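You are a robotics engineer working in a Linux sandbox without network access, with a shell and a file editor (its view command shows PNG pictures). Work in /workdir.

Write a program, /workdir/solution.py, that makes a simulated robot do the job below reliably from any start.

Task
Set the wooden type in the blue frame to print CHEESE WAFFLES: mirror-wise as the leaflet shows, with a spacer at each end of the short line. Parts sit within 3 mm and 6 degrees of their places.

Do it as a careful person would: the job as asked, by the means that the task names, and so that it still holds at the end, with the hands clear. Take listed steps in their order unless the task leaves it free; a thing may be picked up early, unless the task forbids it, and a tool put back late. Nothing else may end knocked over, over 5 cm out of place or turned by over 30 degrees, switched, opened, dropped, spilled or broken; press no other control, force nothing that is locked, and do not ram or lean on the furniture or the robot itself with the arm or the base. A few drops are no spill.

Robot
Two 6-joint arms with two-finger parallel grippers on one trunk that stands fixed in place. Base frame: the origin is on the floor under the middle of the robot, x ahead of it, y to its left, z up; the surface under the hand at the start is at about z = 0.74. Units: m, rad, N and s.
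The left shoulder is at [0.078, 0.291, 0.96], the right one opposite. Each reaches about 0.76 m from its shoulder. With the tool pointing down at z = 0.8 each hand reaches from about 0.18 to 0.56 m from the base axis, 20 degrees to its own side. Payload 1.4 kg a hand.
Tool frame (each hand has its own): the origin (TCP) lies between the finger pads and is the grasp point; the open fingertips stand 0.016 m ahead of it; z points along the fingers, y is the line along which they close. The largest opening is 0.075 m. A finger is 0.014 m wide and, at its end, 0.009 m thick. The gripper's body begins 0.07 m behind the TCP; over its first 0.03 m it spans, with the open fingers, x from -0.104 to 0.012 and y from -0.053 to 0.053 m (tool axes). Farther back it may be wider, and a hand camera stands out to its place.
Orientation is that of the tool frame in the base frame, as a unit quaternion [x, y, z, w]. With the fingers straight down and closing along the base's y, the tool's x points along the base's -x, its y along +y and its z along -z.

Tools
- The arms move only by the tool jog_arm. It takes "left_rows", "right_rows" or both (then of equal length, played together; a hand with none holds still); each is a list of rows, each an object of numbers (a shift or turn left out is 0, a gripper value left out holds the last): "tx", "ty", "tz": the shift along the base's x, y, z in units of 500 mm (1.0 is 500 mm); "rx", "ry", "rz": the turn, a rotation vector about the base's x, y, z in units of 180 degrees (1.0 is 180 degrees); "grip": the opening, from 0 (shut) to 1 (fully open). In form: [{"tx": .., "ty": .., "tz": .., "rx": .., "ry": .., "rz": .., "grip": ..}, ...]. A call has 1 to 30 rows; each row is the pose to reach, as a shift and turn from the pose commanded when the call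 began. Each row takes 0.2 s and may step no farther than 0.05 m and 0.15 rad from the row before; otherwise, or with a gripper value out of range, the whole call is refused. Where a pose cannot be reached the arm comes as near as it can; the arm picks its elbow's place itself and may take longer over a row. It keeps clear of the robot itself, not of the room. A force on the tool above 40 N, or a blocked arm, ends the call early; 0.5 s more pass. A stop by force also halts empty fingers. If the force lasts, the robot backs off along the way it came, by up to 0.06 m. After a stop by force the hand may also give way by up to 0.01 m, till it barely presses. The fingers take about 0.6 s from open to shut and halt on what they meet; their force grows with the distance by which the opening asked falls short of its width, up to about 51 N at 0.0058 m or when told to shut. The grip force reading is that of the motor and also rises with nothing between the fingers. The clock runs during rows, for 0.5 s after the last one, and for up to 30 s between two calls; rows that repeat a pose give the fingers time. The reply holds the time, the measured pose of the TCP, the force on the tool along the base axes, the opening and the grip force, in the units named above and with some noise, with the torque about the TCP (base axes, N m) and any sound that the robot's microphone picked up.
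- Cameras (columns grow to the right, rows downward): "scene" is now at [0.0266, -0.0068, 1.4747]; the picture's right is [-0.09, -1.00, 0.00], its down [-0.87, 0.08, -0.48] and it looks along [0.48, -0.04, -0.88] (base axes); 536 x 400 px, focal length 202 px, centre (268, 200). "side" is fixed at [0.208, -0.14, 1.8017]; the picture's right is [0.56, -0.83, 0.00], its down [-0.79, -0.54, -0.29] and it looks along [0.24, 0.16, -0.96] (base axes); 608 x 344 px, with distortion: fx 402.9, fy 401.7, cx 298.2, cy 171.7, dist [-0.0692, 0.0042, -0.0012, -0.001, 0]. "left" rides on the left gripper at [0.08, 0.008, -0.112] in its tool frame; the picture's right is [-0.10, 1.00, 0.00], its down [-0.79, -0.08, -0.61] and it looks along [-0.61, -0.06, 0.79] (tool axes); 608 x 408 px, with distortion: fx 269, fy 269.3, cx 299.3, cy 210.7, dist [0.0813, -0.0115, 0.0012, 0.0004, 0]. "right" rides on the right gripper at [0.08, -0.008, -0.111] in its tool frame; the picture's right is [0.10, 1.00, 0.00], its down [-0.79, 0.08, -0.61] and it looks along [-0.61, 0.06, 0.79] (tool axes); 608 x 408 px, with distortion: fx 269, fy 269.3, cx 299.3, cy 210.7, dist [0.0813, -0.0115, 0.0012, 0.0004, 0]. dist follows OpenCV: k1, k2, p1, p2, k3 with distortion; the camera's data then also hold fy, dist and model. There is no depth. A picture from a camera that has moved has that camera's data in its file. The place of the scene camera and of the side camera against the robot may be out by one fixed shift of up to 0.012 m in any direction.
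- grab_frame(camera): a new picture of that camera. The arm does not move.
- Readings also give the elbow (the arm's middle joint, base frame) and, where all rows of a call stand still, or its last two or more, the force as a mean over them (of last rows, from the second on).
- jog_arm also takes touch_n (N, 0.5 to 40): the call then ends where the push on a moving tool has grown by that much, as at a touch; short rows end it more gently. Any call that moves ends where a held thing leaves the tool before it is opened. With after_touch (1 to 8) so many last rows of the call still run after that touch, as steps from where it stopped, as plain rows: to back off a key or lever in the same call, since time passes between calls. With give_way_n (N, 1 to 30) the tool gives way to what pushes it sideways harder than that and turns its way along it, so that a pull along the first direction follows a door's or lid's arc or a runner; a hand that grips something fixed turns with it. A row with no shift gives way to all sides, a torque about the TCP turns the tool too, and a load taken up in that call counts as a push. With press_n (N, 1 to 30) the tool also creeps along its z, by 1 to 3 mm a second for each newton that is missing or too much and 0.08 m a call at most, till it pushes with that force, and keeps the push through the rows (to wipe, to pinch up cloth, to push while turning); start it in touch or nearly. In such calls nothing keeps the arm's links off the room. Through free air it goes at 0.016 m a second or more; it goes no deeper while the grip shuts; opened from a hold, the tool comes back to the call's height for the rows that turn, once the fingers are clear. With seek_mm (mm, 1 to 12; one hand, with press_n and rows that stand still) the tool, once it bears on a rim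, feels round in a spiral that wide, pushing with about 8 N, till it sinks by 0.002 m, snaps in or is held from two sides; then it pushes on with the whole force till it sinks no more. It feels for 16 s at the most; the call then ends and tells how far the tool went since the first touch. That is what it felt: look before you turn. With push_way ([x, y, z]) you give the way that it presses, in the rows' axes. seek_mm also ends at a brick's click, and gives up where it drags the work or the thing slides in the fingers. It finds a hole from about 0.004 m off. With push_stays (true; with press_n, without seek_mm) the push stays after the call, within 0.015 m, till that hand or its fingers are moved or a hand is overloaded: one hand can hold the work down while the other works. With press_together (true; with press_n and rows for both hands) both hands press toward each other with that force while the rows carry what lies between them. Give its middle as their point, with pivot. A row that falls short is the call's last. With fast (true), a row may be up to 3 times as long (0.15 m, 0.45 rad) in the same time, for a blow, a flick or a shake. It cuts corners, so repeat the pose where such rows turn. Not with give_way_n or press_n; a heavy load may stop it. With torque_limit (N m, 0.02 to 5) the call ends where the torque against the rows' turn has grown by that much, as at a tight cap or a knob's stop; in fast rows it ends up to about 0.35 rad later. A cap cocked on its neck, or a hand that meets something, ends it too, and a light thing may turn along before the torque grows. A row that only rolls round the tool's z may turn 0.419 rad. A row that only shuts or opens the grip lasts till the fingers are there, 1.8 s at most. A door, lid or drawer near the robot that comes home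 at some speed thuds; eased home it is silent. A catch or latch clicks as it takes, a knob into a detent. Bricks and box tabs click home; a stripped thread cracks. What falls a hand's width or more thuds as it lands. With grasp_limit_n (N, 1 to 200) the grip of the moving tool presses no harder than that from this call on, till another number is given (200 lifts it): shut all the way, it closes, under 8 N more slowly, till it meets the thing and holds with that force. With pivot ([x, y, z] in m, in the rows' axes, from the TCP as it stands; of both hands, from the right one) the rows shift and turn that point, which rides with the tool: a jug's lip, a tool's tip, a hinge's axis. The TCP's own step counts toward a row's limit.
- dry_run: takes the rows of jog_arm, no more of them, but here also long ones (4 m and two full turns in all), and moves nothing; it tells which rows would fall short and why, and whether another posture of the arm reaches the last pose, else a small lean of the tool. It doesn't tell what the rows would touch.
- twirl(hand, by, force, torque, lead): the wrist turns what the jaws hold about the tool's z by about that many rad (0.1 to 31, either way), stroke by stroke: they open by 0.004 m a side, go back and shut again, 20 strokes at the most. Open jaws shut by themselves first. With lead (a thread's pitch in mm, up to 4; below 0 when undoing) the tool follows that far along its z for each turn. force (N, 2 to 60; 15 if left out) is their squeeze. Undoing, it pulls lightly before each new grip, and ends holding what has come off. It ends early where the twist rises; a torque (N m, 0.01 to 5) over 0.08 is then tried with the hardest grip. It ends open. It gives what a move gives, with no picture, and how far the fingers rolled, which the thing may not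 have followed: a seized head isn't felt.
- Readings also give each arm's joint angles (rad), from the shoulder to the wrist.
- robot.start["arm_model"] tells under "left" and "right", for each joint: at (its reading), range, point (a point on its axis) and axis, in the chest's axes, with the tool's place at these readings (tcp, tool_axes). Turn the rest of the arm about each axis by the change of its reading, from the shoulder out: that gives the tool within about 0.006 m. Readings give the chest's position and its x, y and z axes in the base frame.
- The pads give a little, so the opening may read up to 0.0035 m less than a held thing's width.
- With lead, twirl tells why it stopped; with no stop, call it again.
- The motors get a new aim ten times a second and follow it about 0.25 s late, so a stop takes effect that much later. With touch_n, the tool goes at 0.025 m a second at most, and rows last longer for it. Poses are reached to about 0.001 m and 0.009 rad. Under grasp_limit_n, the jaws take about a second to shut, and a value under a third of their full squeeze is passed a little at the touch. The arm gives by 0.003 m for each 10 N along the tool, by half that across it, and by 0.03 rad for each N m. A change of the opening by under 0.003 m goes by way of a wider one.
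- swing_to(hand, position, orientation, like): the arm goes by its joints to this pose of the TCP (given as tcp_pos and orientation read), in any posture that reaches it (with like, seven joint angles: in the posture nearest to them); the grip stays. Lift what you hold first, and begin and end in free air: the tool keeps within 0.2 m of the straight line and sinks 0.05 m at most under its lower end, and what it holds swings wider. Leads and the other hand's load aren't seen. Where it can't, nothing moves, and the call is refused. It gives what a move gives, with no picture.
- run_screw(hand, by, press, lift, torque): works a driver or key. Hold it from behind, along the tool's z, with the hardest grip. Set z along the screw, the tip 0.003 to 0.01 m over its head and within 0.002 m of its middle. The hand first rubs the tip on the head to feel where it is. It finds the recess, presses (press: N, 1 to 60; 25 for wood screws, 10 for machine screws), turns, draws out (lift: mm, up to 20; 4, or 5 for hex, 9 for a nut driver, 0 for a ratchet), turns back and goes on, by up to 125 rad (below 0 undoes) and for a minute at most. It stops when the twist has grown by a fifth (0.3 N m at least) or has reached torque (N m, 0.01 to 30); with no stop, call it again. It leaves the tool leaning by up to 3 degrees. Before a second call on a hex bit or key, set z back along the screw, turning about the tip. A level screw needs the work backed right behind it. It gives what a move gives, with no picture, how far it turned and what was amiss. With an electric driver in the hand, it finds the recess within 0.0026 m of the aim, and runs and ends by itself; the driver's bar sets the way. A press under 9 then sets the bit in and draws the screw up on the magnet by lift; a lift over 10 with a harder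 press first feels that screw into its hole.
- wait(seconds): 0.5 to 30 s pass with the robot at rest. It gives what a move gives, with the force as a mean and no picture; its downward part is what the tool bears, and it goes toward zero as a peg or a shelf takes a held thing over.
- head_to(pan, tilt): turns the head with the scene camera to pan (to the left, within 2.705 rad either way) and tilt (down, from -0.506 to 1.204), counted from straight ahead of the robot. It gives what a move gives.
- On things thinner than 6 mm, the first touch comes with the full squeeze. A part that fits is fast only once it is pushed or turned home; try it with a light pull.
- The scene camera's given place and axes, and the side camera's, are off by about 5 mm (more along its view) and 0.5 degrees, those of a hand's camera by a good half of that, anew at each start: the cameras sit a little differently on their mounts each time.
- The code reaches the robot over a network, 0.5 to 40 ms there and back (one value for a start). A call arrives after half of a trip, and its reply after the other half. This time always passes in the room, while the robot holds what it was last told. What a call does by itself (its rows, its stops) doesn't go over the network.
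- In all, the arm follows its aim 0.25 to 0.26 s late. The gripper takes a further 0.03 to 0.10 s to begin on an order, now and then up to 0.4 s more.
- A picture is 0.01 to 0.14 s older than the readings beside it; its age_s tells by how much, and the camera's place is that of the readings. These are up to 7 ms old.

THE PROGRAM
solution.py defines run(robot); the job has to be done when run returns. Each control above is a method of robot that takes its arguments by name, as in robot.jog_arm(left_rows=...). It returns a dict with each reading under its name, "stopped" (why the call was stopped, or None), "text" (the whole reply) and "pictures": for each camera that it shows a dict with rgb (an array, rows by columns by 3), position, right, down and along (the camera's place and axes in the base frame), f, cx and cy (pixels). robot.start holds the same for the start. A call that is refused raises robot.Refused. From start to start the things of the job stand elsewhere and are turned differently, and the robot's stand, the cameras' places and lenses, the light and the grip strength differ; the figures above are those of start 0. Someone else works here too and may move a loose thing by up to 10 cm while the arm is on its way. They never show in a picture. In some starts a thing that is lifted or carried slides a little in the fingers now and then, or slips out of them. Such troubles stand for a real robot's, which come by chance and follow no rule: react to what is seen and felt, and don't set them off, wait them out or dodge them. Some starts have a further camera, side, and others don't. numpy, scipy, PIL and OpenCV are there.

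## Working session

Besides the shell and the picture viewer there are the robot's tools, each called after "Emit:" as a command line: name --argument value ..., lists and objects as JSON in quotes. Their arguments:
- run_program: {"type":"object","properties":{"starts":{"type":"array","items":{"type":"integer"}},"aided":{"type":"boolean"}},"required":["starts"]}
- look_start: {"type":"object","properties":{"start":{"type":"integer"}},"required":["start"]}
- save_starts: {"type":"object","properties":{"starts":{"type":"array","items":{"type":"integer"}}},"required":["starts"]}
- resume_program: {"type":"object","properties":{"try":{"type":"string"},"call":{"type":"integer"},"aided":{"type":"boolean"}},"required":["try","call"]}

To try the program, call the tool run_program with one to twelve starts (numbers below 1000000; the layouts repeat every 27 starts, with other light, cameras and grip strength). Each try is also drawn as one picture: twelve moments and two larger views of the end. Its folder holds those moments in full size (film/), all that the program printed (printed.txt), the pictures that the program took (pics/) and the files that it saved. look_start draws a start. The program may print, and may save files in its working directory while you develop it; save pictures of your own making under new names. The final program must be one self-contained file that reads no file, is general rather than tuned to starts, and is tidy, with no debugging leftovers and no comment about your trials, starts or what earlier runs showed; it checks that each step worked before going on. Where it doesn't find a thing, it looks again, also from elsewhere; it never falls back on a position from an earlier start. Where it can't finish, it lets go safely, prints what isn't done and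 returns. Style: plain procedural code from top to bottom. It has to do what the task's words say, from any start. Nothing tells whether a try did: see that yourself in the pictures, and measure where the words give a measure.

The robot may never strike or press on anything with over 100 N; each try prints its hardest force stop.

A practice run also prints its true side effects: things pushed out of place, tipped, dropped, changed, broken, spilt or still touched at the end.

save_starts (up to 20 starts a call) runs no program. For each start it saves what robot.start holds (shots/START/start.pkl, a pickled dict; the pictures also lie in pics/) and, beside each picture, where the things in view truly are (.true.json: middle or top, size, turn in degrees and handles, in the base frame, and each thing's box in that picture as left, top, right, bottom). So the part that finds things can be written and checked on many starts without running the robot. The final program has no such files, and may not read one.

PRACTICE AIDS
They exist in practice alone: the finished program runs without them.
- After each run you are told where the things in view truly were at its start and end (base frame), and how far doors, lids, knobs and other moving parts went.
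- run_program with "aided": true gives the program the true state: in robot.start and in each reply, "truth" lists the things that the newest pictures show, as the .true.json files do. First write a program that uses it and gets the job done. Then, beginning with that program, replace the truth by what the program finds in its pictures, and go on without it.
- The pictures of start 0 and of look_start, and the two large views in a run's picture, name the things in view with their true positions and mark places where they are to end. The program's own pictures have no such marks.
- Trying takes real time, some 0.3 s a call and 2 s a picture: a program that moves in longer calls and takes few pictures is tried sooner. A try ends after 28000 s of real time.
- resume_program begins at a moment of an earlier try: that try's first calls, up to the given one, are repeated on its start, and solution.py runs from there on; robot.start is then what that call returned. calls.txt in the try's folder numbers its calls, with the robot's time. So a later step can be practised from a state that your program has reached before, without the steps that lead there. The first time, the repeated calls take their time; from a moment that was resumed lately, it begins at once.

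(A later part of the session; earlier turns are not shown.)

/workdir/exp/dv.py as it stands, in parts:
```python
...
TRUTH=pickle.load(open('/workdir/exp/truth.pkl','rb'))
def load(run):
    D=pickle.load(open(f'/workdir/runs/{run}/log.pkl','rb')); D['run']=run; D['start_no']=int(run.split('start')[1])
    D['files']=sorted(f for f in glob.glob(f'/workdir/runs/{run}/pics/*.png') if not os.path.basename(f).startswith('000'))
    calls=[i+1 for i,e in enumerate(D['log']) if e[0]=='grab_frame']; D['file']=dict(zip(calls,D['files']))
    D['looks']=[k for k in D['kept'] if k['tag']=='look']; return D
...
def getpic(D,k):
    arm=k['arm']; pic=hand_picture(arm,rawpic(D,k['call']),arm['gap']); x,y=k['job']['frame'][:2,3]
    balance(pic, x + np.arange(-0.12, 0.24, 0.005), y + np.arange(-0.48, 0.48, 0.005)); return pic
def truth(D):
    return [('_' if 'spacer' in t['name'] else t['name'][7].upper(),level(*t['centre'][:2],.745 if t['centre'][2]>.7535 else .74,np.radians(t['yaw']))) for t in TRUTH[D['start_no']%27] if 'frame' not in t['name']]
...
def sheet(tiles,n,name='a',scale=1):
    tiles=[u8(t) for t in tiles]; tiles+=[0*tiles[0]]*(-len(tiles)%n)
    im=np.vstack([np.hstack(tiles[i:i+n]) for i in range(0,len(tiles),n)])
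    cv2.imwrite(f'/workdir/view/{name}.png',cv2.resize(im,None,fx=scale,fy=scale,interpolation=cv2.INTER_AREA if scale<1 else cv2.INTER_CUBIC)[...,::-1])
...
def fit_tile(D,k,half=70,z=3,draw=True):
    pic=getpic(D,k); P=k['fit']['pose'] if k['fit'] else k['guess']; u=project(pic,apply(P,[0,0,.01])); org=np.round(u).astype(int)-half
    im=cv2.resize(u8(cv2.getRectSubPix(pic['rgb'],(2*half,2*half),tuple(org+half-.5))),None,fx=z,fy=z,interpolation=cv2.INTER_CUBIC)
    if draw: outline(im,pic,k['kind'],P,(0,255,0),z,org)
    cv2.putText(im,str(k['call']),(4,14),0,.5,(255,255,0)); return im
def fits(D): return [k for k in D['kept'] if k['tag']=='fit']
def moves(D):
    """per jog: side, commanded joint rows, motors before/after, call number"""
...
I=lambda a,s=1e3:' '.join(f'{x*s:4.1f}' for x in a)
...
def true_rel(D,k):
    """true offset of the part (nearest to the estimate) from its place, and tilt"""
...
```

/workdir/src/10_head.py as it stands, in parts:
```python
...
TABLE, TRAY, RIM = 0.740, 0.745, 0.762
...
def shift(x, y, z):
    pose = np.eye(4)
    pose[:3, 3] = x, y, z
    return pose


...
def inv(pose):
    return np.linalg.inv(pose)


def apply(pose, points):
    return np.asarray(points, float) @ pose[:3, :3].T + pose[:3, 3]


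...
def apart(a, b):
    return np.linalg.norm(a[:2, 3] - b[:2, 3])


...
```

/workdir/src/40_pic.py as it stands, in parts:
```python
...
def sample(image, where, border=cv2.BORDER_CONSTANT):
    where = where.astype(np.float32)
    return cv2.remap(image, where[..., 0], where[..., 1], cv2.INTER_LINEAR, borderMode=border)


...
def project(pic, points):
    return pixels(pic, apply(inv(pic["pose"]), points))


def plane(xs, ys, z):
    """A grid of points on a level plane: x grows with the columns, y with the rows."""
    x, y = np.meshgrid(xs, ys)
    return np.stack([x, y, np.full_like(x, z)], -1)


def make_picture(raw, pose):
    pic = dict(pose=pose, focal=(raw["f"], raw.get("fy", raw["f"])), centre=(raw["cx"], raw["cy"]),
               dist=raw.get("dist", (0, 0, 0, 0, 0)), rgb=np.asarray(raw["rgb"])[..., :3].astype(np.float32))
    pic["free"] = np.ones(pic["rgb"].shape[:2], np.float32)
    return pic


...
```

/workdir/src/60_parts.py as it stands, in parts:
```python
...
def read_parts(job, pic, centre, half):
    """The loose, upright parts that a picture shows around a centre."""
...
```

```bash
cd /workdir; cat runs/014_start5/notes.txt | grep -v "frame\|held" | tail -30; ls runs/014_start5; python3 - <<'E'
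import pickle
T=pickle.load(open('exp/truth.pkl','rb'))
print(T[0][:3])
E
```

```text
[4 4s] leaflet 0.9093
[37 53s] calibrated 16 [2.  1.4 2.  2.4 1.5 1.3 1.1 1.  1.  1.3 1.  0.4 1.6 1.4 1.3 1.3] [ 0.3231 -0.0016  0.762 ] [array([-18.9,   0.9,   6.5, -27.8, -49.3, -58. ]), array([  1.2,   1.4,   5.3, -11.8,  30.2, -25.3])]
[70 119s] map S0.94 _0.98 H0.94 S0.93 E0.94 E0.93 F0.91 C0.95 P0.93 L0.91 L0.81 E0.94 O0.95 F0.94 A0.93 U0.93 W0.92 _0.86 E0.94
[72 132s]   seen 0.8973 0.9 [ 0. -0. -4.  9.]
[73 135s]    settle [ 0.7 -0.6  0.1 -2.1 -6.   2.8]
[75 137s]   gripped 26.9 [ 0.4 -0.6  0.1 -2.4 -4.  -0.2]
[76 139s] ARM left 0.0
[84 154s] T 0.28 0.0 0.006 | -1.6 -3.5 -8.2 | -2.6 -0.6 -8.0 | -3.8  0.9 -7.2 |  0.6  0.8 -12.1 | true z 0
[93 168s] T 0.2 0.0 0.006 | -5.5 -3.9 -7.3 | -3.9  1.0 -5.8 | -4.8  1.6 -5.7 | -4.0  0.9 -12.4 | true z 0
[102 183s] T 0.28 -0.002 0.01 | -4.9 -2.4 -8.2 | -6.1 -0.5 -8.8 | -5.5  1.5 -9.2 | -5.0  0.6 -11.9 | true z 0
[111 197s] T 0.2 -0.001 0.01 | -5.0 -2.0 -7.9 | -4.3 -0.4 -7.0 | -4.7  1.2 -7.3 | -4.1  0.7 -11.7 | true z 0
[120 212s] T 0.28 0.0 0.006 | -5.1 -3.5 -9.1 | -6.3 -1.8 -7.6 | -4.4  1.2 -7.3 | -3.8  0.2 -11.8 | true z 0
[129 227s] T 0.2 0.0 0.006 | -4.6 -3.3 -6.4 | -4.9 -0.9 -6.0 | -4.1 -0.0 -4.2 | -3.5  0.4 -11.8 | true z 0
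[138 242s] T 0.28 -0.002 0.01 | -4.0 -2.3 -7.5 | -4.1 -0.7 -4.8 | -5.0  0.8 -5.9 | -4.4  0.5 -11.8 | true z 0
[147 257s] T 0.2 -0.001 0.01 | -4.1 -3.9 -7.0 | -5.1  1.4 -6.7 | -3.5  1.7 -3.7 | -2.9  1.2 -12.0 | true z 0
[160 280s]   seen 0.9327 0.95 [ 2.  3.  1. 35.]
[161 283s]    settle [ 0.3 -0.2 -0.9 -2.   0.9  1.3]
[163 285s]   gripped 26.9 [-0.3 -0.5  0.  -0.3  3.3 -4.7]
[164 287s] ARM right 0.0
[172 302s] T 0.28 0.0 0.006 | -4.8 -2.9 -8.8 | -6.2 -1.8 -6.0 | -6.3 -0.4 -7.2 | -5.6 -1.5 -10.9 | true z 0
[181 315s] T 0.2 0.0 0.006 | -5.7 -1.6 -9.6 | -6.9 -1.0 -6.9 | -5.6  0.1 -8.1 | -6.3 -1.0 -11.0 | true z 0
[190 331s] T 0.28 -0.002 0.01 | -5.2 -3.4 -8.9 | -6.7 -1.6 -6.1 | -7.2 -0.2 -8.5 | -7.8 -1.7 -10.7 | true z 0
[199 345s] T 0.2 -0.001 0.01 | -5.8 -1.7 -9.4 | -6.8 -0.2 -6.1 | -7.0  0.4 -7.3 | -6.6 -0.2 -11.8 | true z 0
[208 360s] T 0.28 0.0 0.006 | -5.9 -2.8 -9.0 | -6.7 -0.7 -5.1 | -6.2  0.2 -7.7 | -6.9 -0.1 -11.5 | true z 0
[217 374s] T 0.2 0.0 0.006 | -4.4 -1.3 -9.7 | -6.3 -0.4 -5.6 | -6.0  0.5 -8.8 | -5.9 -1.3 -11.3 | true z 0
[226 390s] T 0.28 -0.002 0.01 | -6.7 -3.3 -8.6 | -7.7 -1.2 -5.2 | -7.6 -0.0 -8.8 | -7.0 -0.5 -11.7 | true z 0
[235 404s] T 0.2 -0.001 0.01 | -4.9 -2.8 -8.7 | -8.9 -1.1 -5.8 | -7.4  0.4 -8.3 | -6.8 -1.5 -11.3 | true z 0
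[241 414s] cpu 51.7021
calls.txt
film
film.png
log.pkl
notes.txt
pics
printed.txt
solution.py
[{'name': 'type frame', 'centre': [0.381, -0.034, 0.751], 'size': [0.188, 0.116, 0.022], 'yaw': 95.0, 'tilt': 0, 'foot_top_z': [0.74, 0.762], 'box': [82, 93, 250, 198]}, {'name': 'letter c block', 'centre': [0.538, -0.233, 0.752], 'size': [0.022, 0.028, 0.023], 'yaw': 70.0, 'tilt': 0, 'foot_top_z': [0.74, 0.763], 'box': [92, 230, 116, 250]}, {'name': 'letter h block', 'centre': [0.544, -0.376, 0.752], 'size': [0.022, 0.028, 0.023], 'yaw': -35.0, 'tilt': 0, 'foot_top_z': [0.74, 0.763]}]
```

```bash
cd /workdir/exp; python3 - <<'E'
from dv import *
D=load('012_start5')
for t in TRUTH[5]:
    if ' h ' in t['name']: print(t)
for c in (243,253):
    for t in D['log'][c-1][2].get('truth',[]):
        if ' h ' in t['name']: print(c,t)
print([ (i+1,e[0]) for i,e in enumerate(D['log'][236:256],236)])
L=[k for k in D['looks'] if 238<k['call']<260]
print([k['call'] for k in L])
sheet([getpic(D,k)['rgb'] for k in L[:4]],2)
E
sed -n 1,200p ../runs/012_start5/notes.txt | grep -n "PLAN H" 
```

```text
{'name': 'letter h block', 'centre': [0.505, -0.156, 0.752], 'size': [0.022, 0.028, 0.023], 'yaw': 1.0, 'tilt': 0, 'foot_top_z': [0.74, 0.763], 'box': [2, 188, 48, 212]}
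243 {'name': 'letter h block', 'centre': [0.505, -0.156, 0.752], 'size': [0.022, 0.028, 0.023], 'yaw': 1.0, 'tilt': 0, 'foot_top_z': [0.74, 0.763]}
253 {'name': 'letter h block', 'centre': [0.505, -0.153, 0.754], 'size': [0.022, 0.028, 0.023], 'yaw': 2.0, 'tilt': 90, 'foot_top_z': [0.74, 0.768]}
[(237, 'jog_arm'), (238, 'jog_arm'), (239, 'swing_to'), (240, 'jog_arm'), (241, 'jog_arm'), (242, 'jog_arm'), (243, 'grab_frame'), (244, 'jog_arm'), (245, 'jog_arm'), (246, 'jog_arm'), (247, 'jog_arm'), (248, 'jog_arm'), (249, 'jog_arm'), (250, 'jog_arm'), (251, 'jog_arm'), (252, 'jog_arm'), (253, 'grab_frame'), (254, 'jog_arm'), (255, 'grab_frame'), (256, 'jog_arm')]
[243, 253, 255, 257, 259]
109:[236 392s] PLAN H right True 0.196 -16.0 0.0
115:[251 415s] PLAN H right True 0.896 -16.0 0.0
```

View /workdir/view/a.png

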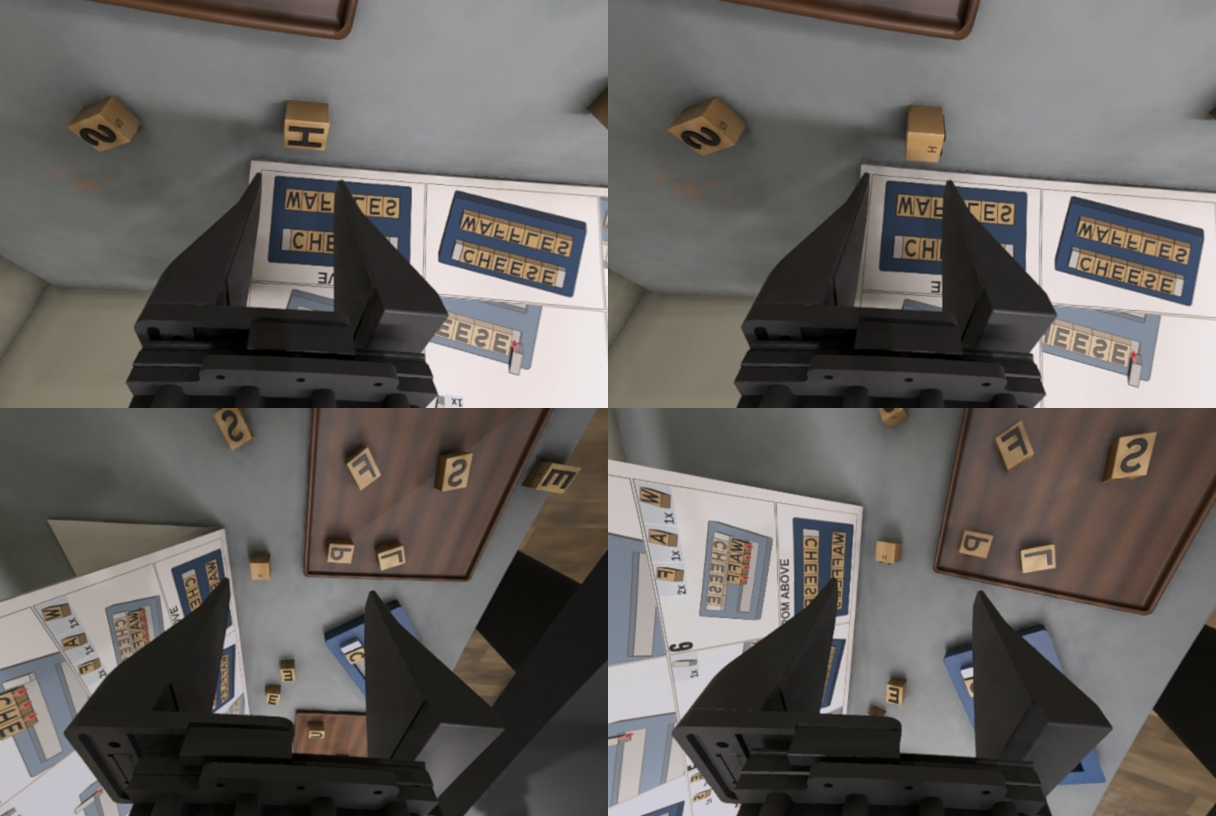

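```bash
cd /workdir/exp; python3 - <<'E'
from dv import *
D=load('012_start5')
for m in moves(D):
    if 236<m['call']<253:
        print(m['call'],len(m['cmd']),'cmd end',I(m['cmd'][-1],1e3),'| q-cmd',I(m['q1']-m['cmd'][-1]),'| moved',I(m['q1']-m['q0']),'| F',m['force'],m['gap'])
for c in range(237,243): print(c,D['log'][c-1][0],D['log'][c-1][2].get('stopped'))
m=[m for m in moves(D) if m['call']==244][0]; print((m['cmd']*1e3).round())
E
sed -n 105,116p ../runs/012_start5/notes.txt
```

```text
237 16 cmd end  2.7 -1028.0 2016.1 1464.6 -16.7 -21.0 | q-cmd 90.3 10.0 -18.1 -12.6 67.5 82.0 | moved 894.0 -1882.0 795.0 469.0 -23.0 -171.0 | F [1.4 1.6 4.5] 0.0406
238 6 cmd end  2.7 -1028.0 2016.1 1464.6 -16.7 -21.0 | q-cmd 88.3  9.0 -18.1 -12.6 60.5 73.0 | moved -2.0 -1.0  0.0  0.0 -7.0 -9.0 | F [1.3 1.6 3.9] 0.0406
240 2 cmd end 91.0 -1019.0 1998.0 1452.0 43.8 52.0 | q-cmd -9.0  0.0  0.0 -0.0 -5.0 -7.0 | moved  2.0  0.0  0.0  0.0  2.0  0.0 | F [ 0.8 -0.9  0.3] 0.0406
241 5 cmd end -10.9 -972.7 2016.1 1449.8 -16.7 -21.0 | q-cmd -10.1 -15.3 -12.1  4.2 -2.5 -2.0 | moved -103.0 31.0  6.0  2.0 -58.0 -68.0 | F [-1.8  1.7  2.4] 0.0406
242 16 cmd end 317.4 797.4 1364.6 710.5 61.2 337.2 | q-cmd -8.4 -29.4 30.4 10.5  7.0 -16.2 | moved 264.0 1789.0 -607.0 -735.0 19.0 293.0 | F [-8.8 -3.9  0.4] 0.0406
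244 9 cmd end 277.1 901.6 1448.5 560.7 30.2 270.7 | q-cmd  6.9 -49.6 -13.5 27.3 -25.0 13.3 | moved -25.0 84.0 40.0 -133.0 -63.0 -37.0 | F [-0.9  1.4  5.8] 0.0411
245 4 cmd end 313.6 909.6 1406.8 554.6 54.8 314.7 | q-cmd -2.6 -33.6 29.2 14.4 -12.6 -7.7 | moved 27.0 24.0  1.0 -19.0 37.0 23.0 | F [-8.4 -3.3  2.5] 0.0408
246 4 cmd end 277.1 884.6 1406.8 581.8 57.9 276.1 | q-cmd  6.9 -8.6 24.2 -10.8 -14.7 14.9 | moved -27.0  0.0 -5.0  2.0  1.0 -16.0 | F [-4.6 -0.5 -0.2] 0.0408
247 4 cmd end 313.6 884.6 1426.0 581.8 57.9 314.7 | q-cmd -2.6 -10.6 14.0 -12.8 -8.7 -7.7 | moved 27.0 -2.0  9.0 -2.0  6.0 16.0 | F [4.2 0.5 0.5] 0.0408
248 2 cmd end 313.6 884.6 1426.0 581.8 57.9 314.7 | q-cmd -1.6 -10.6 14.0 -12.8 -7.7 -5.7 | moved  1.0  0.0  0.0  0.0  1.0  2.0 | F [3.3 0.2 0.8] 0.022
249 3 cmd end 313.6 884.6 1426.0 581.8 57.9 314.7 | q-cmd -1.6 -10.6 14.0 -12.8 -7.7 -5.7 | moved  0.0  0.0  0.0  0.0  0.0  0.0 | F [4.6 0.2 1.1] 0.022
250 2 cmd end 313.6 884.6 1426.0 581.8 57.9 314.7 | q-cmd -1.6 -10.6 14.0 -12.8 -7.7 -5.7 | moved  0.0  0.0  0.0  0.0  0.0  0.0 | F [3.3 0.5 0.3] 0.0411
251 7 cmd end 304.5 771.3 1355.8 722.8 50.5 305.6 | q-cmd  4.5 17.7 49.2 -29.8 -0.3  3.4 | moved -3.0 -85.0 -35.0 124.0  0.0  0.0 | F [ 0.7 -0.4 -2.9] 0.0411
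252 5 cmd end 277.1 797.3 1338.8 735.1 50.5 276.1 | q-cmd  8.9 -6.3 47.2 -26.1 -1.3 14.9 | moved -23.0  2.0 -19.0 16.0 -1.0 -18.0 | F [-5.  -0.1 -2.5] 0.0411
237 jog_arm None
238 jog_arm None
239 swing_to None
240 jog_arm None
241 jog_arm None
242 jog_arm None
[[ 317.  797. 1365.  710.   61.  337.]
 [ 280.  803. 1415.  696.   46.  289.]
 [ 279.  826. 1422.  664.   39.  281.]
 [ 278.  851. 1426.  635.   33.  274.]
 [ 277.  862. 1427.  622.   30.  271.]
 [ 277.  871. 1433.  607.   30.  271.]
 [ 277.  891. 1444.  576.   30.  271.]
 [ 277.  902. 1449.  561.   30.  271.]
 [ 277.  902. 1449.  561.   30.  271.]]
[232 387s]   frame [-0.2 -1.7 -0.2 -2.   1.7 -2. ]
[232 387s]   in slot [-5.7 -1.8 -0.6  9.9 -0.1 -9.7]
[233 389s]   packed [ 0.2 -1.5  0.2  4.7  1.4 -9.3]
[236 392s]   seated 0.85 [  0.7  -0.1  -1.7   1.5 -36.  -27.1]
[236 392s] PLAN H right True 0.196 -16.0 0.0
[243 404s]   seen 0.8542 0.94 [ 4. -1. -4. 20.]
[244 406s]    settle [ -0.3   1.3 -10.  -35.3  -4.6  -7.9]
[245 407s]    settle [ 1.4 -3.7  0.7 -9.2 -1.8 -0.6]
[246 408s]    settle [-3.   6.  -0.3 -5.8  2.7  7.8]
[249 413s]   gripped 22.0 [ 2.5 -2.6  1.7 -1.2 -3.3  2.5]
[251 415s] PLAN H right True 0.896 -16.0 0.0
[253 417s] not seen H [ 0.5122 -0.1604  0.7359]
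```

```bash
cd /workdir/exp; cat > b1.py <<'E'
from dv import *
rows=[]
for run in sys.argv[1:]:
    D=load(run); K=fits(D)
    for i,k in enumerate(K):
        if k['stage']=='hover' and k['fit'] and i+1<len(K) and K[i+1]['stage']=='held' and K[i+1]['call']-k['call']<12:
            a=K[i+1]; b=K[i+2] if i+2<len(K) and K[i+2]['stage']=='held' else a
            h=np.array((0,0,.0117 if k['kind']!='_' else .01))
            est=apply(inv(b['frame']@a['place']['pose'])@a['guess'],h)-h
            bias=true_rel(D,dict(a,frame=b['frame']))[0]-est
            dz=k['fit']['pose'][2,3]-k['guess'][2,3]
            rows.append((k['kind']=='_',dz*1e3,bias[2]*1e3,(b['frame'][2,3]-RIM)*1e3,k['guess'][2,3],apart(k['guess'],a['frame'])))
            if k['kind']=='_': print(run,k['call'],np.round(rows[-1],3),round(k['fit']['explained'],2))
R=np.array(rows,float); 
for s in (0,1):
    r=R[R[:,0]==s]; print(s,len(r),'dz',r[:,1].mean(),r[:,1].std(),'bias',r[:,2].mean(),r[:,2].std(),'frame z',r[:,3].mean(),r[:,3].std())
    A=np.c_[np.ones(len(r)),r[:,1],r[:,3]]; c=np.linalg.lstsq(A,r[:,2],rcond=None)[0]; print(c,(r[:,2]-A@c).std())
E
python3 b1.py 012_start0 012_start5 012_start8 012_start17 011_start8 011_start17
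```

```text
012_start0 75 [ 1.   -5.46  4.83 -1.56  0.74  0.11] 0.95
012_start0 687 [ 1.   -4.5   3.52  0.    0.74  0.19] 0.92
012_start0 709 [ 1.   -5.3   3.46  0.    0.74  0.18] 0.96
012_start0 729 [ 1.   -4.47  3.23  0.    0.74  0.18] 0.94
012_start0 749 [ 1.   -5.25  4.49  0.    0.74  0.18] 0.95
012_start0 769 [ 1.   -3.84  1.57  0.    0.74  0.18] 0.93
012_start0 789 [ 1.   -5.78  3.98  0.    0.74  0.18] 0.95
012_start0 810 [ 1.   -4.11  2.35  0.    0.74  0.18] 0.93
012_start0 830 [ 1.   -6.07  5.38  0.    0.74  0.18] 0.94
012_start5 73 [ 1.   -4.64  3.11 -1.82  0.74  0.2 ] 0.99
012_start5 103 [ 1.   -4.98  3.55 -2.25  0.74  0.14] 0.96
012_start5 133 [ 1.   -3.33  1.69 -1.79  0.74  0.14] 0.93
012_start5 162 [ 1.   -4.56  2.58 -2.12  0.74  0.15] 0.97
012_start8 76 [ 1.   -3.52  1.8   0.33  0.74  0.3 ] 0.97
012_start8 105 [ 1.   -3.12  0.85  0.52  0.74  0.2 ] 0.99
012_start8 263 [ 1.   -1.88  1.88  0.    0.74  0.18] 0.98
012_start8 283 [ 1.   -1.78  0.81  0.    0.74  0.13] 0.93
012_start8 303 [ 1.   -0.55 -0.1   0.    0.74  0.13] 0.89
012_start8 325 [ 1.   -2.87  1.89  0.    0.74  0.14] 0.94
012_start8 345 [ 1.   -1.8  -0.26  0.    0.74  0.13] 0.94
012_start8 365 [ 1.   -1.63  1.11  0.    0.74  0.13] 0.92
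012_start8 385 [ 1.   -2.74  1.54  0.    0.74  0.14] 0.95
012_start8 405 [ 1.   -4.24  2.94  0.    0.74  0.14] 0.96
012_start17 73 [ 1.   -6.4   3.92 -3.02  0.74  0.12] 0.98Traceback (most recent call last):
  File "/workdir/exp/b1.py", line 6, in <module>
    if k['stage']=='hover' and k['fit'] and i+1<len(K) and K[i+1]['stage']=='held' and K[i+1]['call']-k['call']<12:
       ~^^^^^^^^^
KeyError: 'stage'
```

View /workdir/start0/pics/000_side.png

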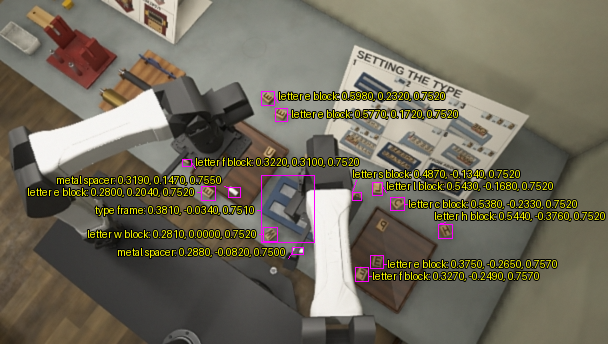

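```bash
cd /workdir/exp; sed -i 's/if k\[.kind.\]==._.: print(run.*/pass/' b1.py; python3 b1.py 012_start0 012_start5 012_start8 012_start17; cat >> b1.py <<'E'
for s in (0,1):
    r=R[R[:,0]==s]; print('bias+dz',(r[:,1]+r[:,2]).mean(),(r[:,1]+r[:,2]).std(), np.sort(r[:,1]+r[:,2]).round(1))
E
python3 b1.py 012_start0 012_start5 012_start8 012_start17 | tail -2; grep -n "frame None" ../runs/012_start17/notes.txt | head -3;  sed -n '/^\[30[0-9] /,/^\[34[0-9] /p' ../runs/012_start17/notes.txt | head -40
```

```text
0 38 dz -3.677339898749483 1.2423734943184892 bias 1.0526675781662096 1.279898340015103 frame z -0.28957655398563126 0.7164737298524091
[ 0.54 -0.18  0.58] 1.2046417089235202
1 24 dz -3.8670653698296653 1.5343797220979503 bias 2.504555387354388 1.467277675103099 frame z -0.48817027266435015 0.9642904562231518
[-0.93 -0.9   0.11] 0.5894567051819107
bias+dz -2.6246723205832736 1.675339008759113 [-9.  -4.6 -4.3 -4.2 -4.1 -4.1 -3.9 -3.5 -3.3 -3.3 -3.2 -3.2 -3.2 -2.8 -2.8 -2.8 -2.7 -2.7 -2.7 -2.7 -2.7 -2.6 -2.6 -2.5 -2.4 -2.3 -2.2 -2.1 -1.9 -1.8 -1.7 -1.6 -1.4 -0.8 -0.2  0.3  0.8  1. ]
bias+dz -1.362509982475277 0.627910828189884 [-2.5 -2.3 -2.3 -2.1 -2.  -1.8 -1.8 -1.8 -1.7 -1.6 -1.5 -1.4 -1.3 -1.2 -1.2 -1.  -1.  -1.  -0.8 -0.7 -0.7 -0.6 -0.5  0. ]
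[303 515s]   held 0.96 [ -0.7  -0.   -2.6  16.1 -45.8   3.4]
[303 515s]   frame [-0.3  3.  -0.1 -8.3 -0.  -9.4]
[305 520s]   held 0.67 [-3.1 -0.2 -2.2  5.7 64.7  7.5]
[305 520s]   frame [-0.9  0.5 -0.3  2.9 -1.3  1.7]
[305 520s]   in slot [-7.   0.9 -2.1  6.3  9.4 -3.5]
[306 522s]   packed [-3.8 -1.5 -0.5  2.5  0.9  6.5]
[309 525s]   seated 0.85 [-3.4 -0.4 -1.8 -2.5 64.9  5.1]
[309 525s] PLAN _ left True 0.818 -16.0 0.0
[312 532s] not seen _ [0.3107 0.2695 0.74  ]
[318 541s] map O0.95
[351 600s] map A0.92 F0.94 O0.92 U0.91 W0.92 P0.95 L0.94 S0.92 E0.92 _0.68 F0.96
[351 600s] PLAN _ left False 5.8289 -49.0 -0.175
[354 610s] not seen _ [0.6704 0.0526 0.74  ]
[363 626s] map 
[396 684s] map P0.91 W0.93 U0.90 L0.93 F0.95 S0.95 F0.94 E0.93 O0.93 A0.93
[429 742s] map A0.94 W0.92 O0.95 F0.94 P0.92 S0.95 F0.94 U0.93 L0.93 E0.92
[462 802s] map S0.95 W0.93 P0.92 F0.94 U0.93 L0.93 F0.92 A0.93 O0.91 E0.92
[495 861s] map S0.95 F0.93 E0.93 A0.94 O0.96 U0.90 L0.89 P0.94 W0.91 F0.89
[528 921s] map S0.95 E0.92 W0.92 L0.90 P0.91 F0.96 U0.90 F0.93 A0.93 O0.96
[530 926s] cpu 139.064
```

```bash
cd /workdir/exp; python3 - <<'E'
from dv import *
D=load('012_start17')
for t in TRUTH[17]:
    if 'spacer' in t['name']: print(t)
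last=None
for i,e in enumerate(D['log']):
    if e[0]=='grab_frame':
        s=[(t['name'],t['centre'],t['tilt']) for t in e[2].get('truth',[]) if 'spacer' in t['name'] and t['centre'][1]>0.1]
        if s and s!=last: print(i+1,s); last=s
L=[k for k in D['looks'] if 310<k['call']<320]
print([k['call'] for k in L])
sheet([getpic(D,k)['rgb'] for k in L[:4]],2)
E
grep "map" ../runs/012_start17/notes.txt | head -3
```

```text
{'name': 'metal spacer', 'centre': [0.262, -0.245, 0.75], 'size': [0.011, 0.028, 0.02], 'yaw': -27.0, 'tilt': 0, 'foot_top_z': [0.74, 0.76], 'box': [9, 119, 52, 140]}
{'name': 'metal spacer', 'centre': [0.317, 0.256, 0.75], 'size': [0.011, 0.028, 0.02], 'yaw': 41.0, 'tilt': 0, 'foot_top_z': [0.74, 0.76], 'box': [427, 93, 459, 122]}
4 [('metal spacer', [0.317, 0.256, 0.75], 0)]
312 [('metal spacer', [0.365, 0.302, 0.75], 0)]
314 [('metal spacer', [0.378, 0.315, 0.75], 0)]
[312, 314, 316, 318]
[70 118s] map F0.94 U0.92 W0.92 E0.90 S0.94 C0.91 L0.83 F0.95 L0.93 E0.93 P0.92 H0.85 _0.93 S0.95 E0.93 _0.92 O0.96 A0.93 E0.89
[100 170s] map F0.93 L0.91 C0.96 P0.90
[248 426s] map A0.94 E0.90
```

View /workdir/view/a.png

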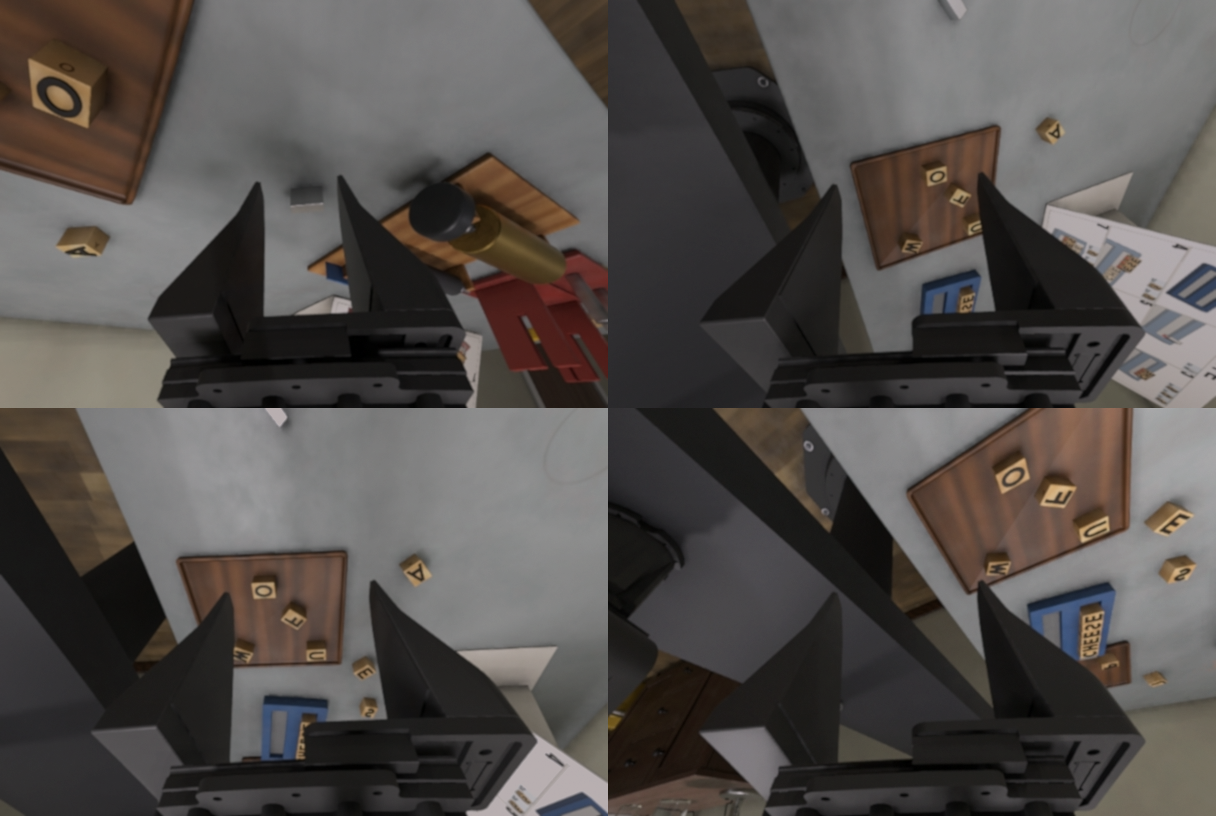

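```bash
cd /workdir/exp; python3 - <<'E'
from dv import *
D=load('012_start17')
j=[k for k in D['kept'] if k['tag']=='map'][3]['job']; print(j['frame'][:3,3],j['left'],j['wall'])
R=[]
for l,T in (TRUTH.items() if isinstance(TRUTH,dict) else enumerate(TRUTH)):
    f=[t for t in T if 'frame' in t['name']][0]['centre']
    P=np.array([t['centre'] for t in T if 'frame' not in t['name']])-f
    R.append([l,*f[:2],P[:,0].min(),P[:,0].max(),P[:,1].min(),P[:,1].max(),len(P)])
R=np.array(R); print(R.round(2))
for k in D['looks']:
    if k['call']>312 and k['call']<400 and k['arm']['side']>0:
        pic=getpic(D,k); u=project(pic,np.array([0.378-.006,.315+.013,.76]))
        if 0<u[0]<608 and 0<u[1]<408: print(k['call'],u.round(),pic['pose'][:3,3].round(3),[(p['kind'],round(p['score'],2)) for p in read_parts(dict(k['job'],left=.6),pic,(.378,.315),(.06,.06))])
E
```

```text
[ 0.37 -0.18  0.76] 0.3170000000000001 -0.6684786599413614
[[ 0.    0.38 -0.03 -0.1   0.22 -0.34  0.34 15.  ]
 [ 1.    0.44 -0.11 -0.11  0.21 -0.39  0.42 15.  ]
 [ 2.    0.33 -0.04 -0.11  0.16 -0.41  0.41 15.  ]
 [ 3.    0.45 -0.11 -0.13  0.16 -0.38  0.42 15.  ]
 [ 4.    0.42 -0.01 -0.14  0.24 -0.42  0.39 15.  ]
 [ 5.    0.32  0.   -0.11  0.21 -0.29  0.39 15.  ]
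 [ 6.    0.37  0.03 -0.11  0.19 -0.36  0.41 15.  ]
 [ 7.    0.38 -0.08 -0.11  0.21 -0.42  0.41 15.  ]
 [ 8.    0.34  0.05 -0.11  0.23 -0.41  0.37 15.  ]
 [ 9.    0.49 -0.06 -0.1   0.19 -0.4   0.4  15.  ]
 [10.    0.45 -0.09 -0.12  0.25 -0.4   0.36 15.  ]
 [11.    0.38 -0.12 -0.11  0.23 -0.37  0.38 15.  ]
 [12.    0.5   0.03 -0.14  0.16 -0.43  0.21 15.  ]
 [13.    0.44  0.04 -0.12  0.19 -0.44  0.37 15.  ]
 [14.    0.43 -0.15 -0.1   0.19 -0.44  0.4  15.  ]
 [15.    0.51 -0.11 -0.14  0.2  -0.37  0.35 15.  ]
 [16.    0.32 -0.09 -0.1   0.21 -0.41  0.39 15.  ]
 [17.    0.36 -0.19 -0.12  0.26 -0.34  0.44 15.  ]
 [18.    0.34  0.05 -0.12  0.2  -0.41  0.37 15.  ]
 [19.    0.44 -0.16 -0.12  0.19 -0.34  0.43 15.  ]
 [20.    0.4  -0.   -0.14  0.23 -0.41  0.38 15.  ]
 [21.    0.4  -0.11 -0.12  0.17 -0.38  0.4  15.  ]
 [22.    0.5  -0.13 -0.14  0.16 -0.38  0.47 15.  ]
 [23.    0.39 -0.15 -0.11  0.19 -0.35  0.41 15.  ]
 [24.    0.45 -0.14 -0.13  0.17 -0.38  0.4  15.  ]
 [25.    0.34 -0.15 -0.12  0.25 -0.27  0.41 15.  ]
 [26.    0.39 -0.01 -0.1   0.26 -0.4   0.37 15.  ]]
314 [346.   4.] [0.21 0.32 1.06] []
316 [273.   4.] [0.4  0.32 1.06] []
320 [423. 306.] [0.34 0.04 1.06] []
322 [415. 174.] [0.38 0.12 1.06] [('_', 0.87)]
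324 [552. 277.] [0.23 0.01 1.06] []
356 [573. 369.] [0.47 0.03 1.05] []
358 [556. 333.] [0.48 0.08 1.06] []
386 [420. 307.] [0.35 0.04 1.06] []
388 [416. 175.] [0.38 0.12 1.06] [('_', 0.87)]
390 [552. 276.] [0.23 0.01 1.06] []
398 [417. 306.] [0.34 0.04 1.06] []
```

```bash
cd /workdir/exp; python3 - <<'E'
from dv import *
tiles=[]
for run in ['007_start17','007_start22','007_start1','007_start8','007_start12','007_start24']:
    fs=sorted(glob.glob(f'../runs/{run}/pics/*scene.png')); f=fs[-1]; j=json.load(open(f[:-4]+'.json'))
    raw=dict(j,rgb=cv2.imread(f)[...,::-1])
    pose = shift(*raw["position"]); pose[:3, :3] = Rotation.from_matrix(np.array([raw["right"], raw["down"], raw["along"]]).T).as_matrix()
    pic=make_picture(raw,pose); fr=[t for t in TRUTH[int(run.split('start')[1])] if 'frame' in t['name']][0]['centre']
    xs=fr[0]+np.arange(0.4,-0.3,-0.002); ys=fr[1]+np.arange(0.9,0.2,-0.002)
    v=sample(pic['rgb'],project(pic,plane(xs,ys,TABLE).transpose(1,0,2))).copy()
    for y in (0.5,0.6,0.7): cv2.line(v,(int((0.9-y)/0.002),0),(int((0.9-y)/0.002),10),(255,255,0),1)
    tiles.append(v)
sheet(tiles,3,scale=1.2)
E
```

```text
(no output)
```

View /workdir/view/a.png

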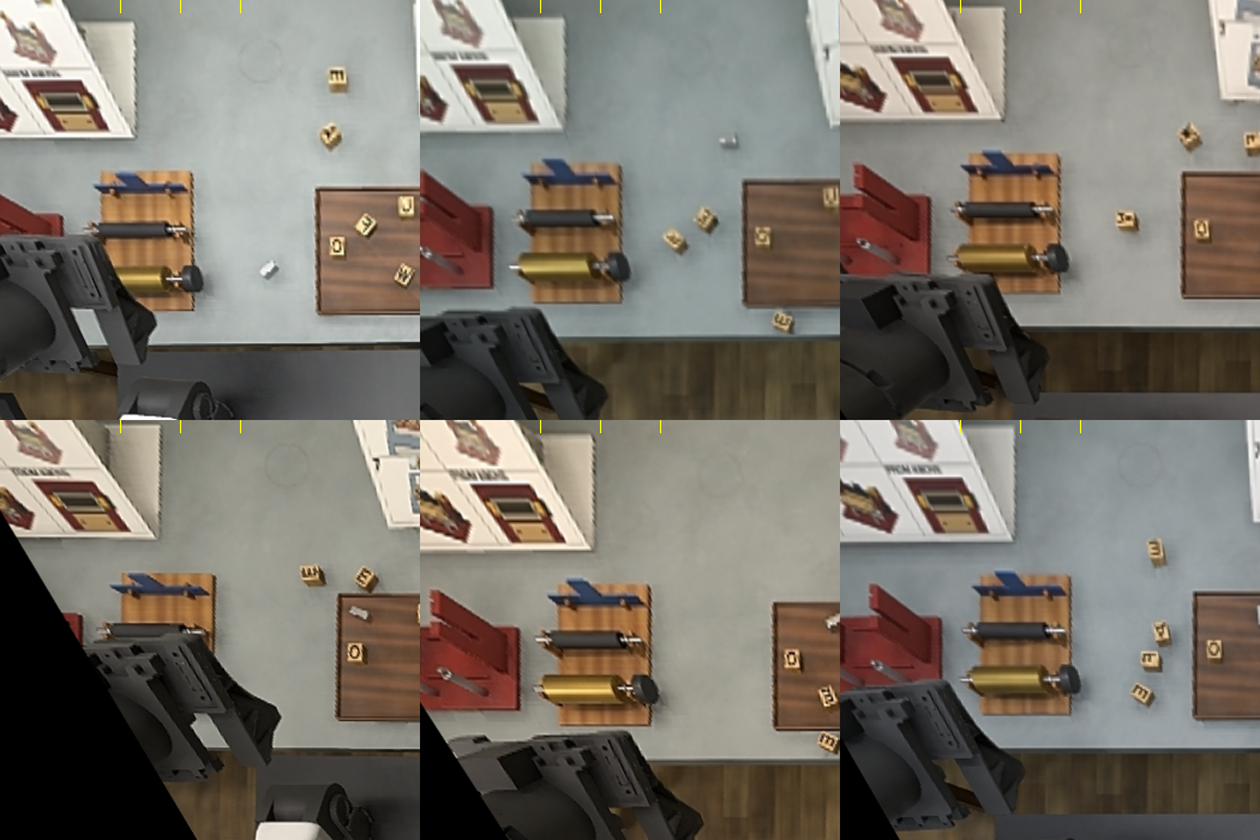

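```bash
cd /workdir/exp; python3 - <<'E'
from dv import *
tiles=[]
for run,idx in (('012_start17',(0,3,6)),('012_start0',(0,4,6)),('012_start8',(0,4,6))):
    D=load(run); K=[k for k in fits(D) if k['stage']=='seated']
    for i in idx: tiles.append(fit_tile(D,dict(K[i],fit=None),half=100,z=2,draw=False))
sheet(tiles,3)
E
```

```text
(no output)
```

View /workdir/view/a.png

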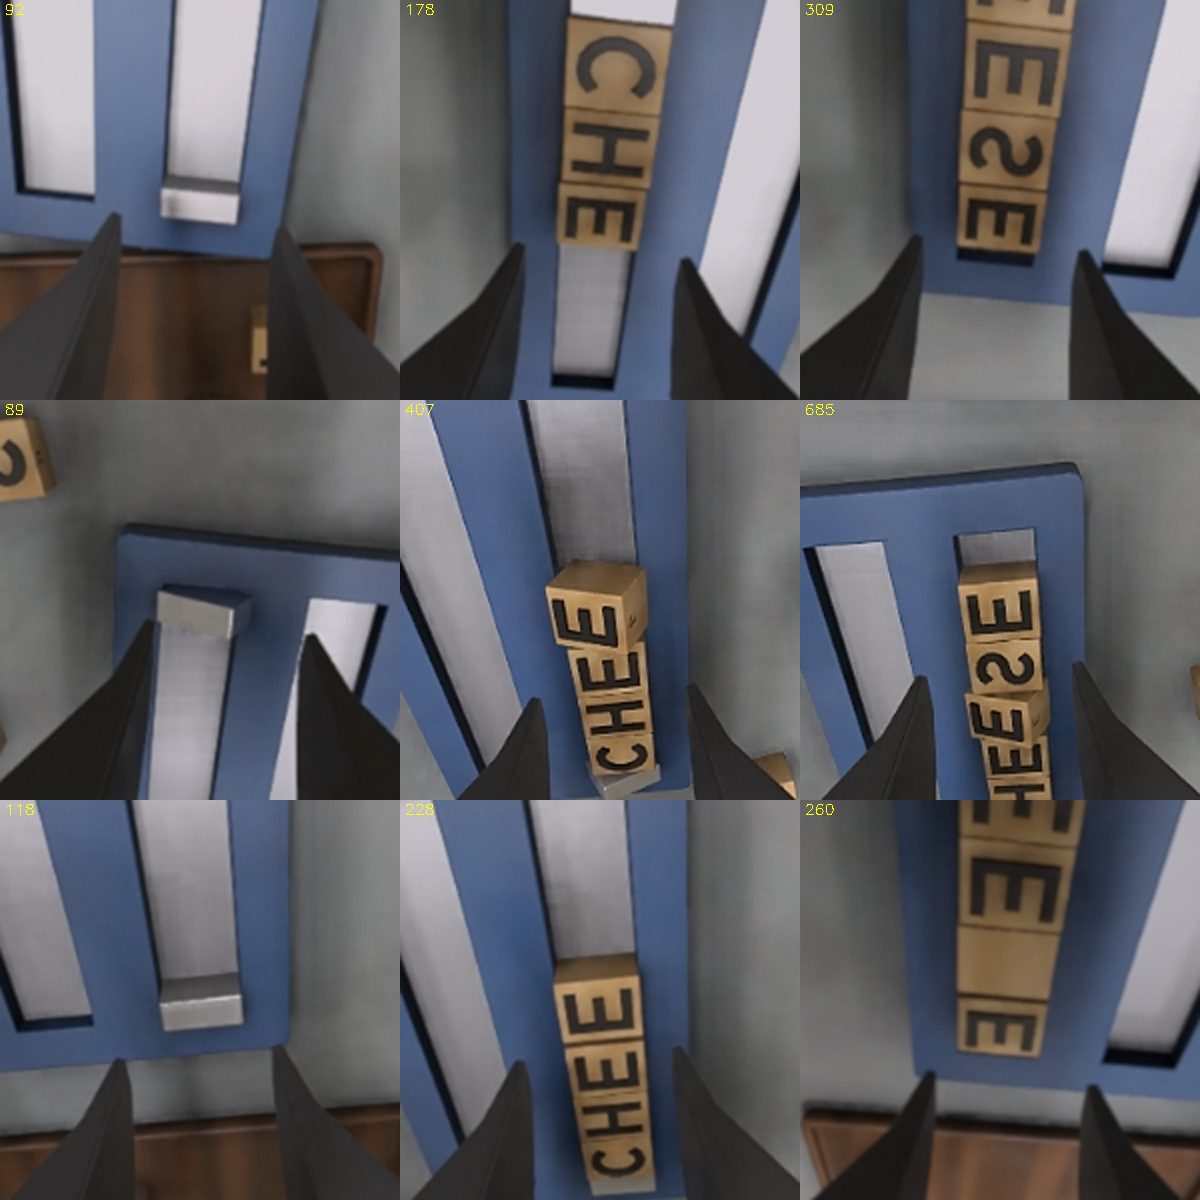

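```bash
cd /workdir/exp; python3 - <<'E'
from dv import *
D=load('012_start8'); tiles=[]
K=[k for k in fits(D) if 229<k['call']<300]
for k in K[:12]: tiles.append(fit_tile(D,dict(k,fit=None),half=130,z=1.2,draw=False))
sheet(tiles,4)
for c in (244,260):
    print([(t['name'],t['centre'],t['yaw'],t['tilt']) for t in D['log'][c-1][2]['truth'] if t['centre'][2]>.76])
E
```

```text
[('letter c block', [0.365, -0.006, 0.764], -90.0, 0), ('letter h block', [0.365, 0.016, 0.764], -90.0, 0), ('letter e block', [0.365, 0.038, 0.764], -90.0, 0), ('letter e block', [0.365, 0.06, 0.764], -92.0, 0), ('letter s block', [0.365, 0.084, 0.764], 90.0, 0), ('metal spacer', [0.365, -0.023, 0.762], -90.0, 0)]
[('letter c block', [0.365, -0.006, 0.764], -90.0, 0), ('letter h block', [0.365, 0.016, 0.764], -90.0, 0), ('letter e block', [0.365, 0.038, 0.764], -90.0, 0), ('letter e block', [0.365, 0.106, 0.764], -90.0, 0), ('letter e block', [0.365, 0.06, 0.764], -90.0, 0), ('letter s block', [0.365, 0.082, 0.763], 93.0, 90), ('metal spacer', [0.365, -0.023, 0.762], -90.0, 0)]
```

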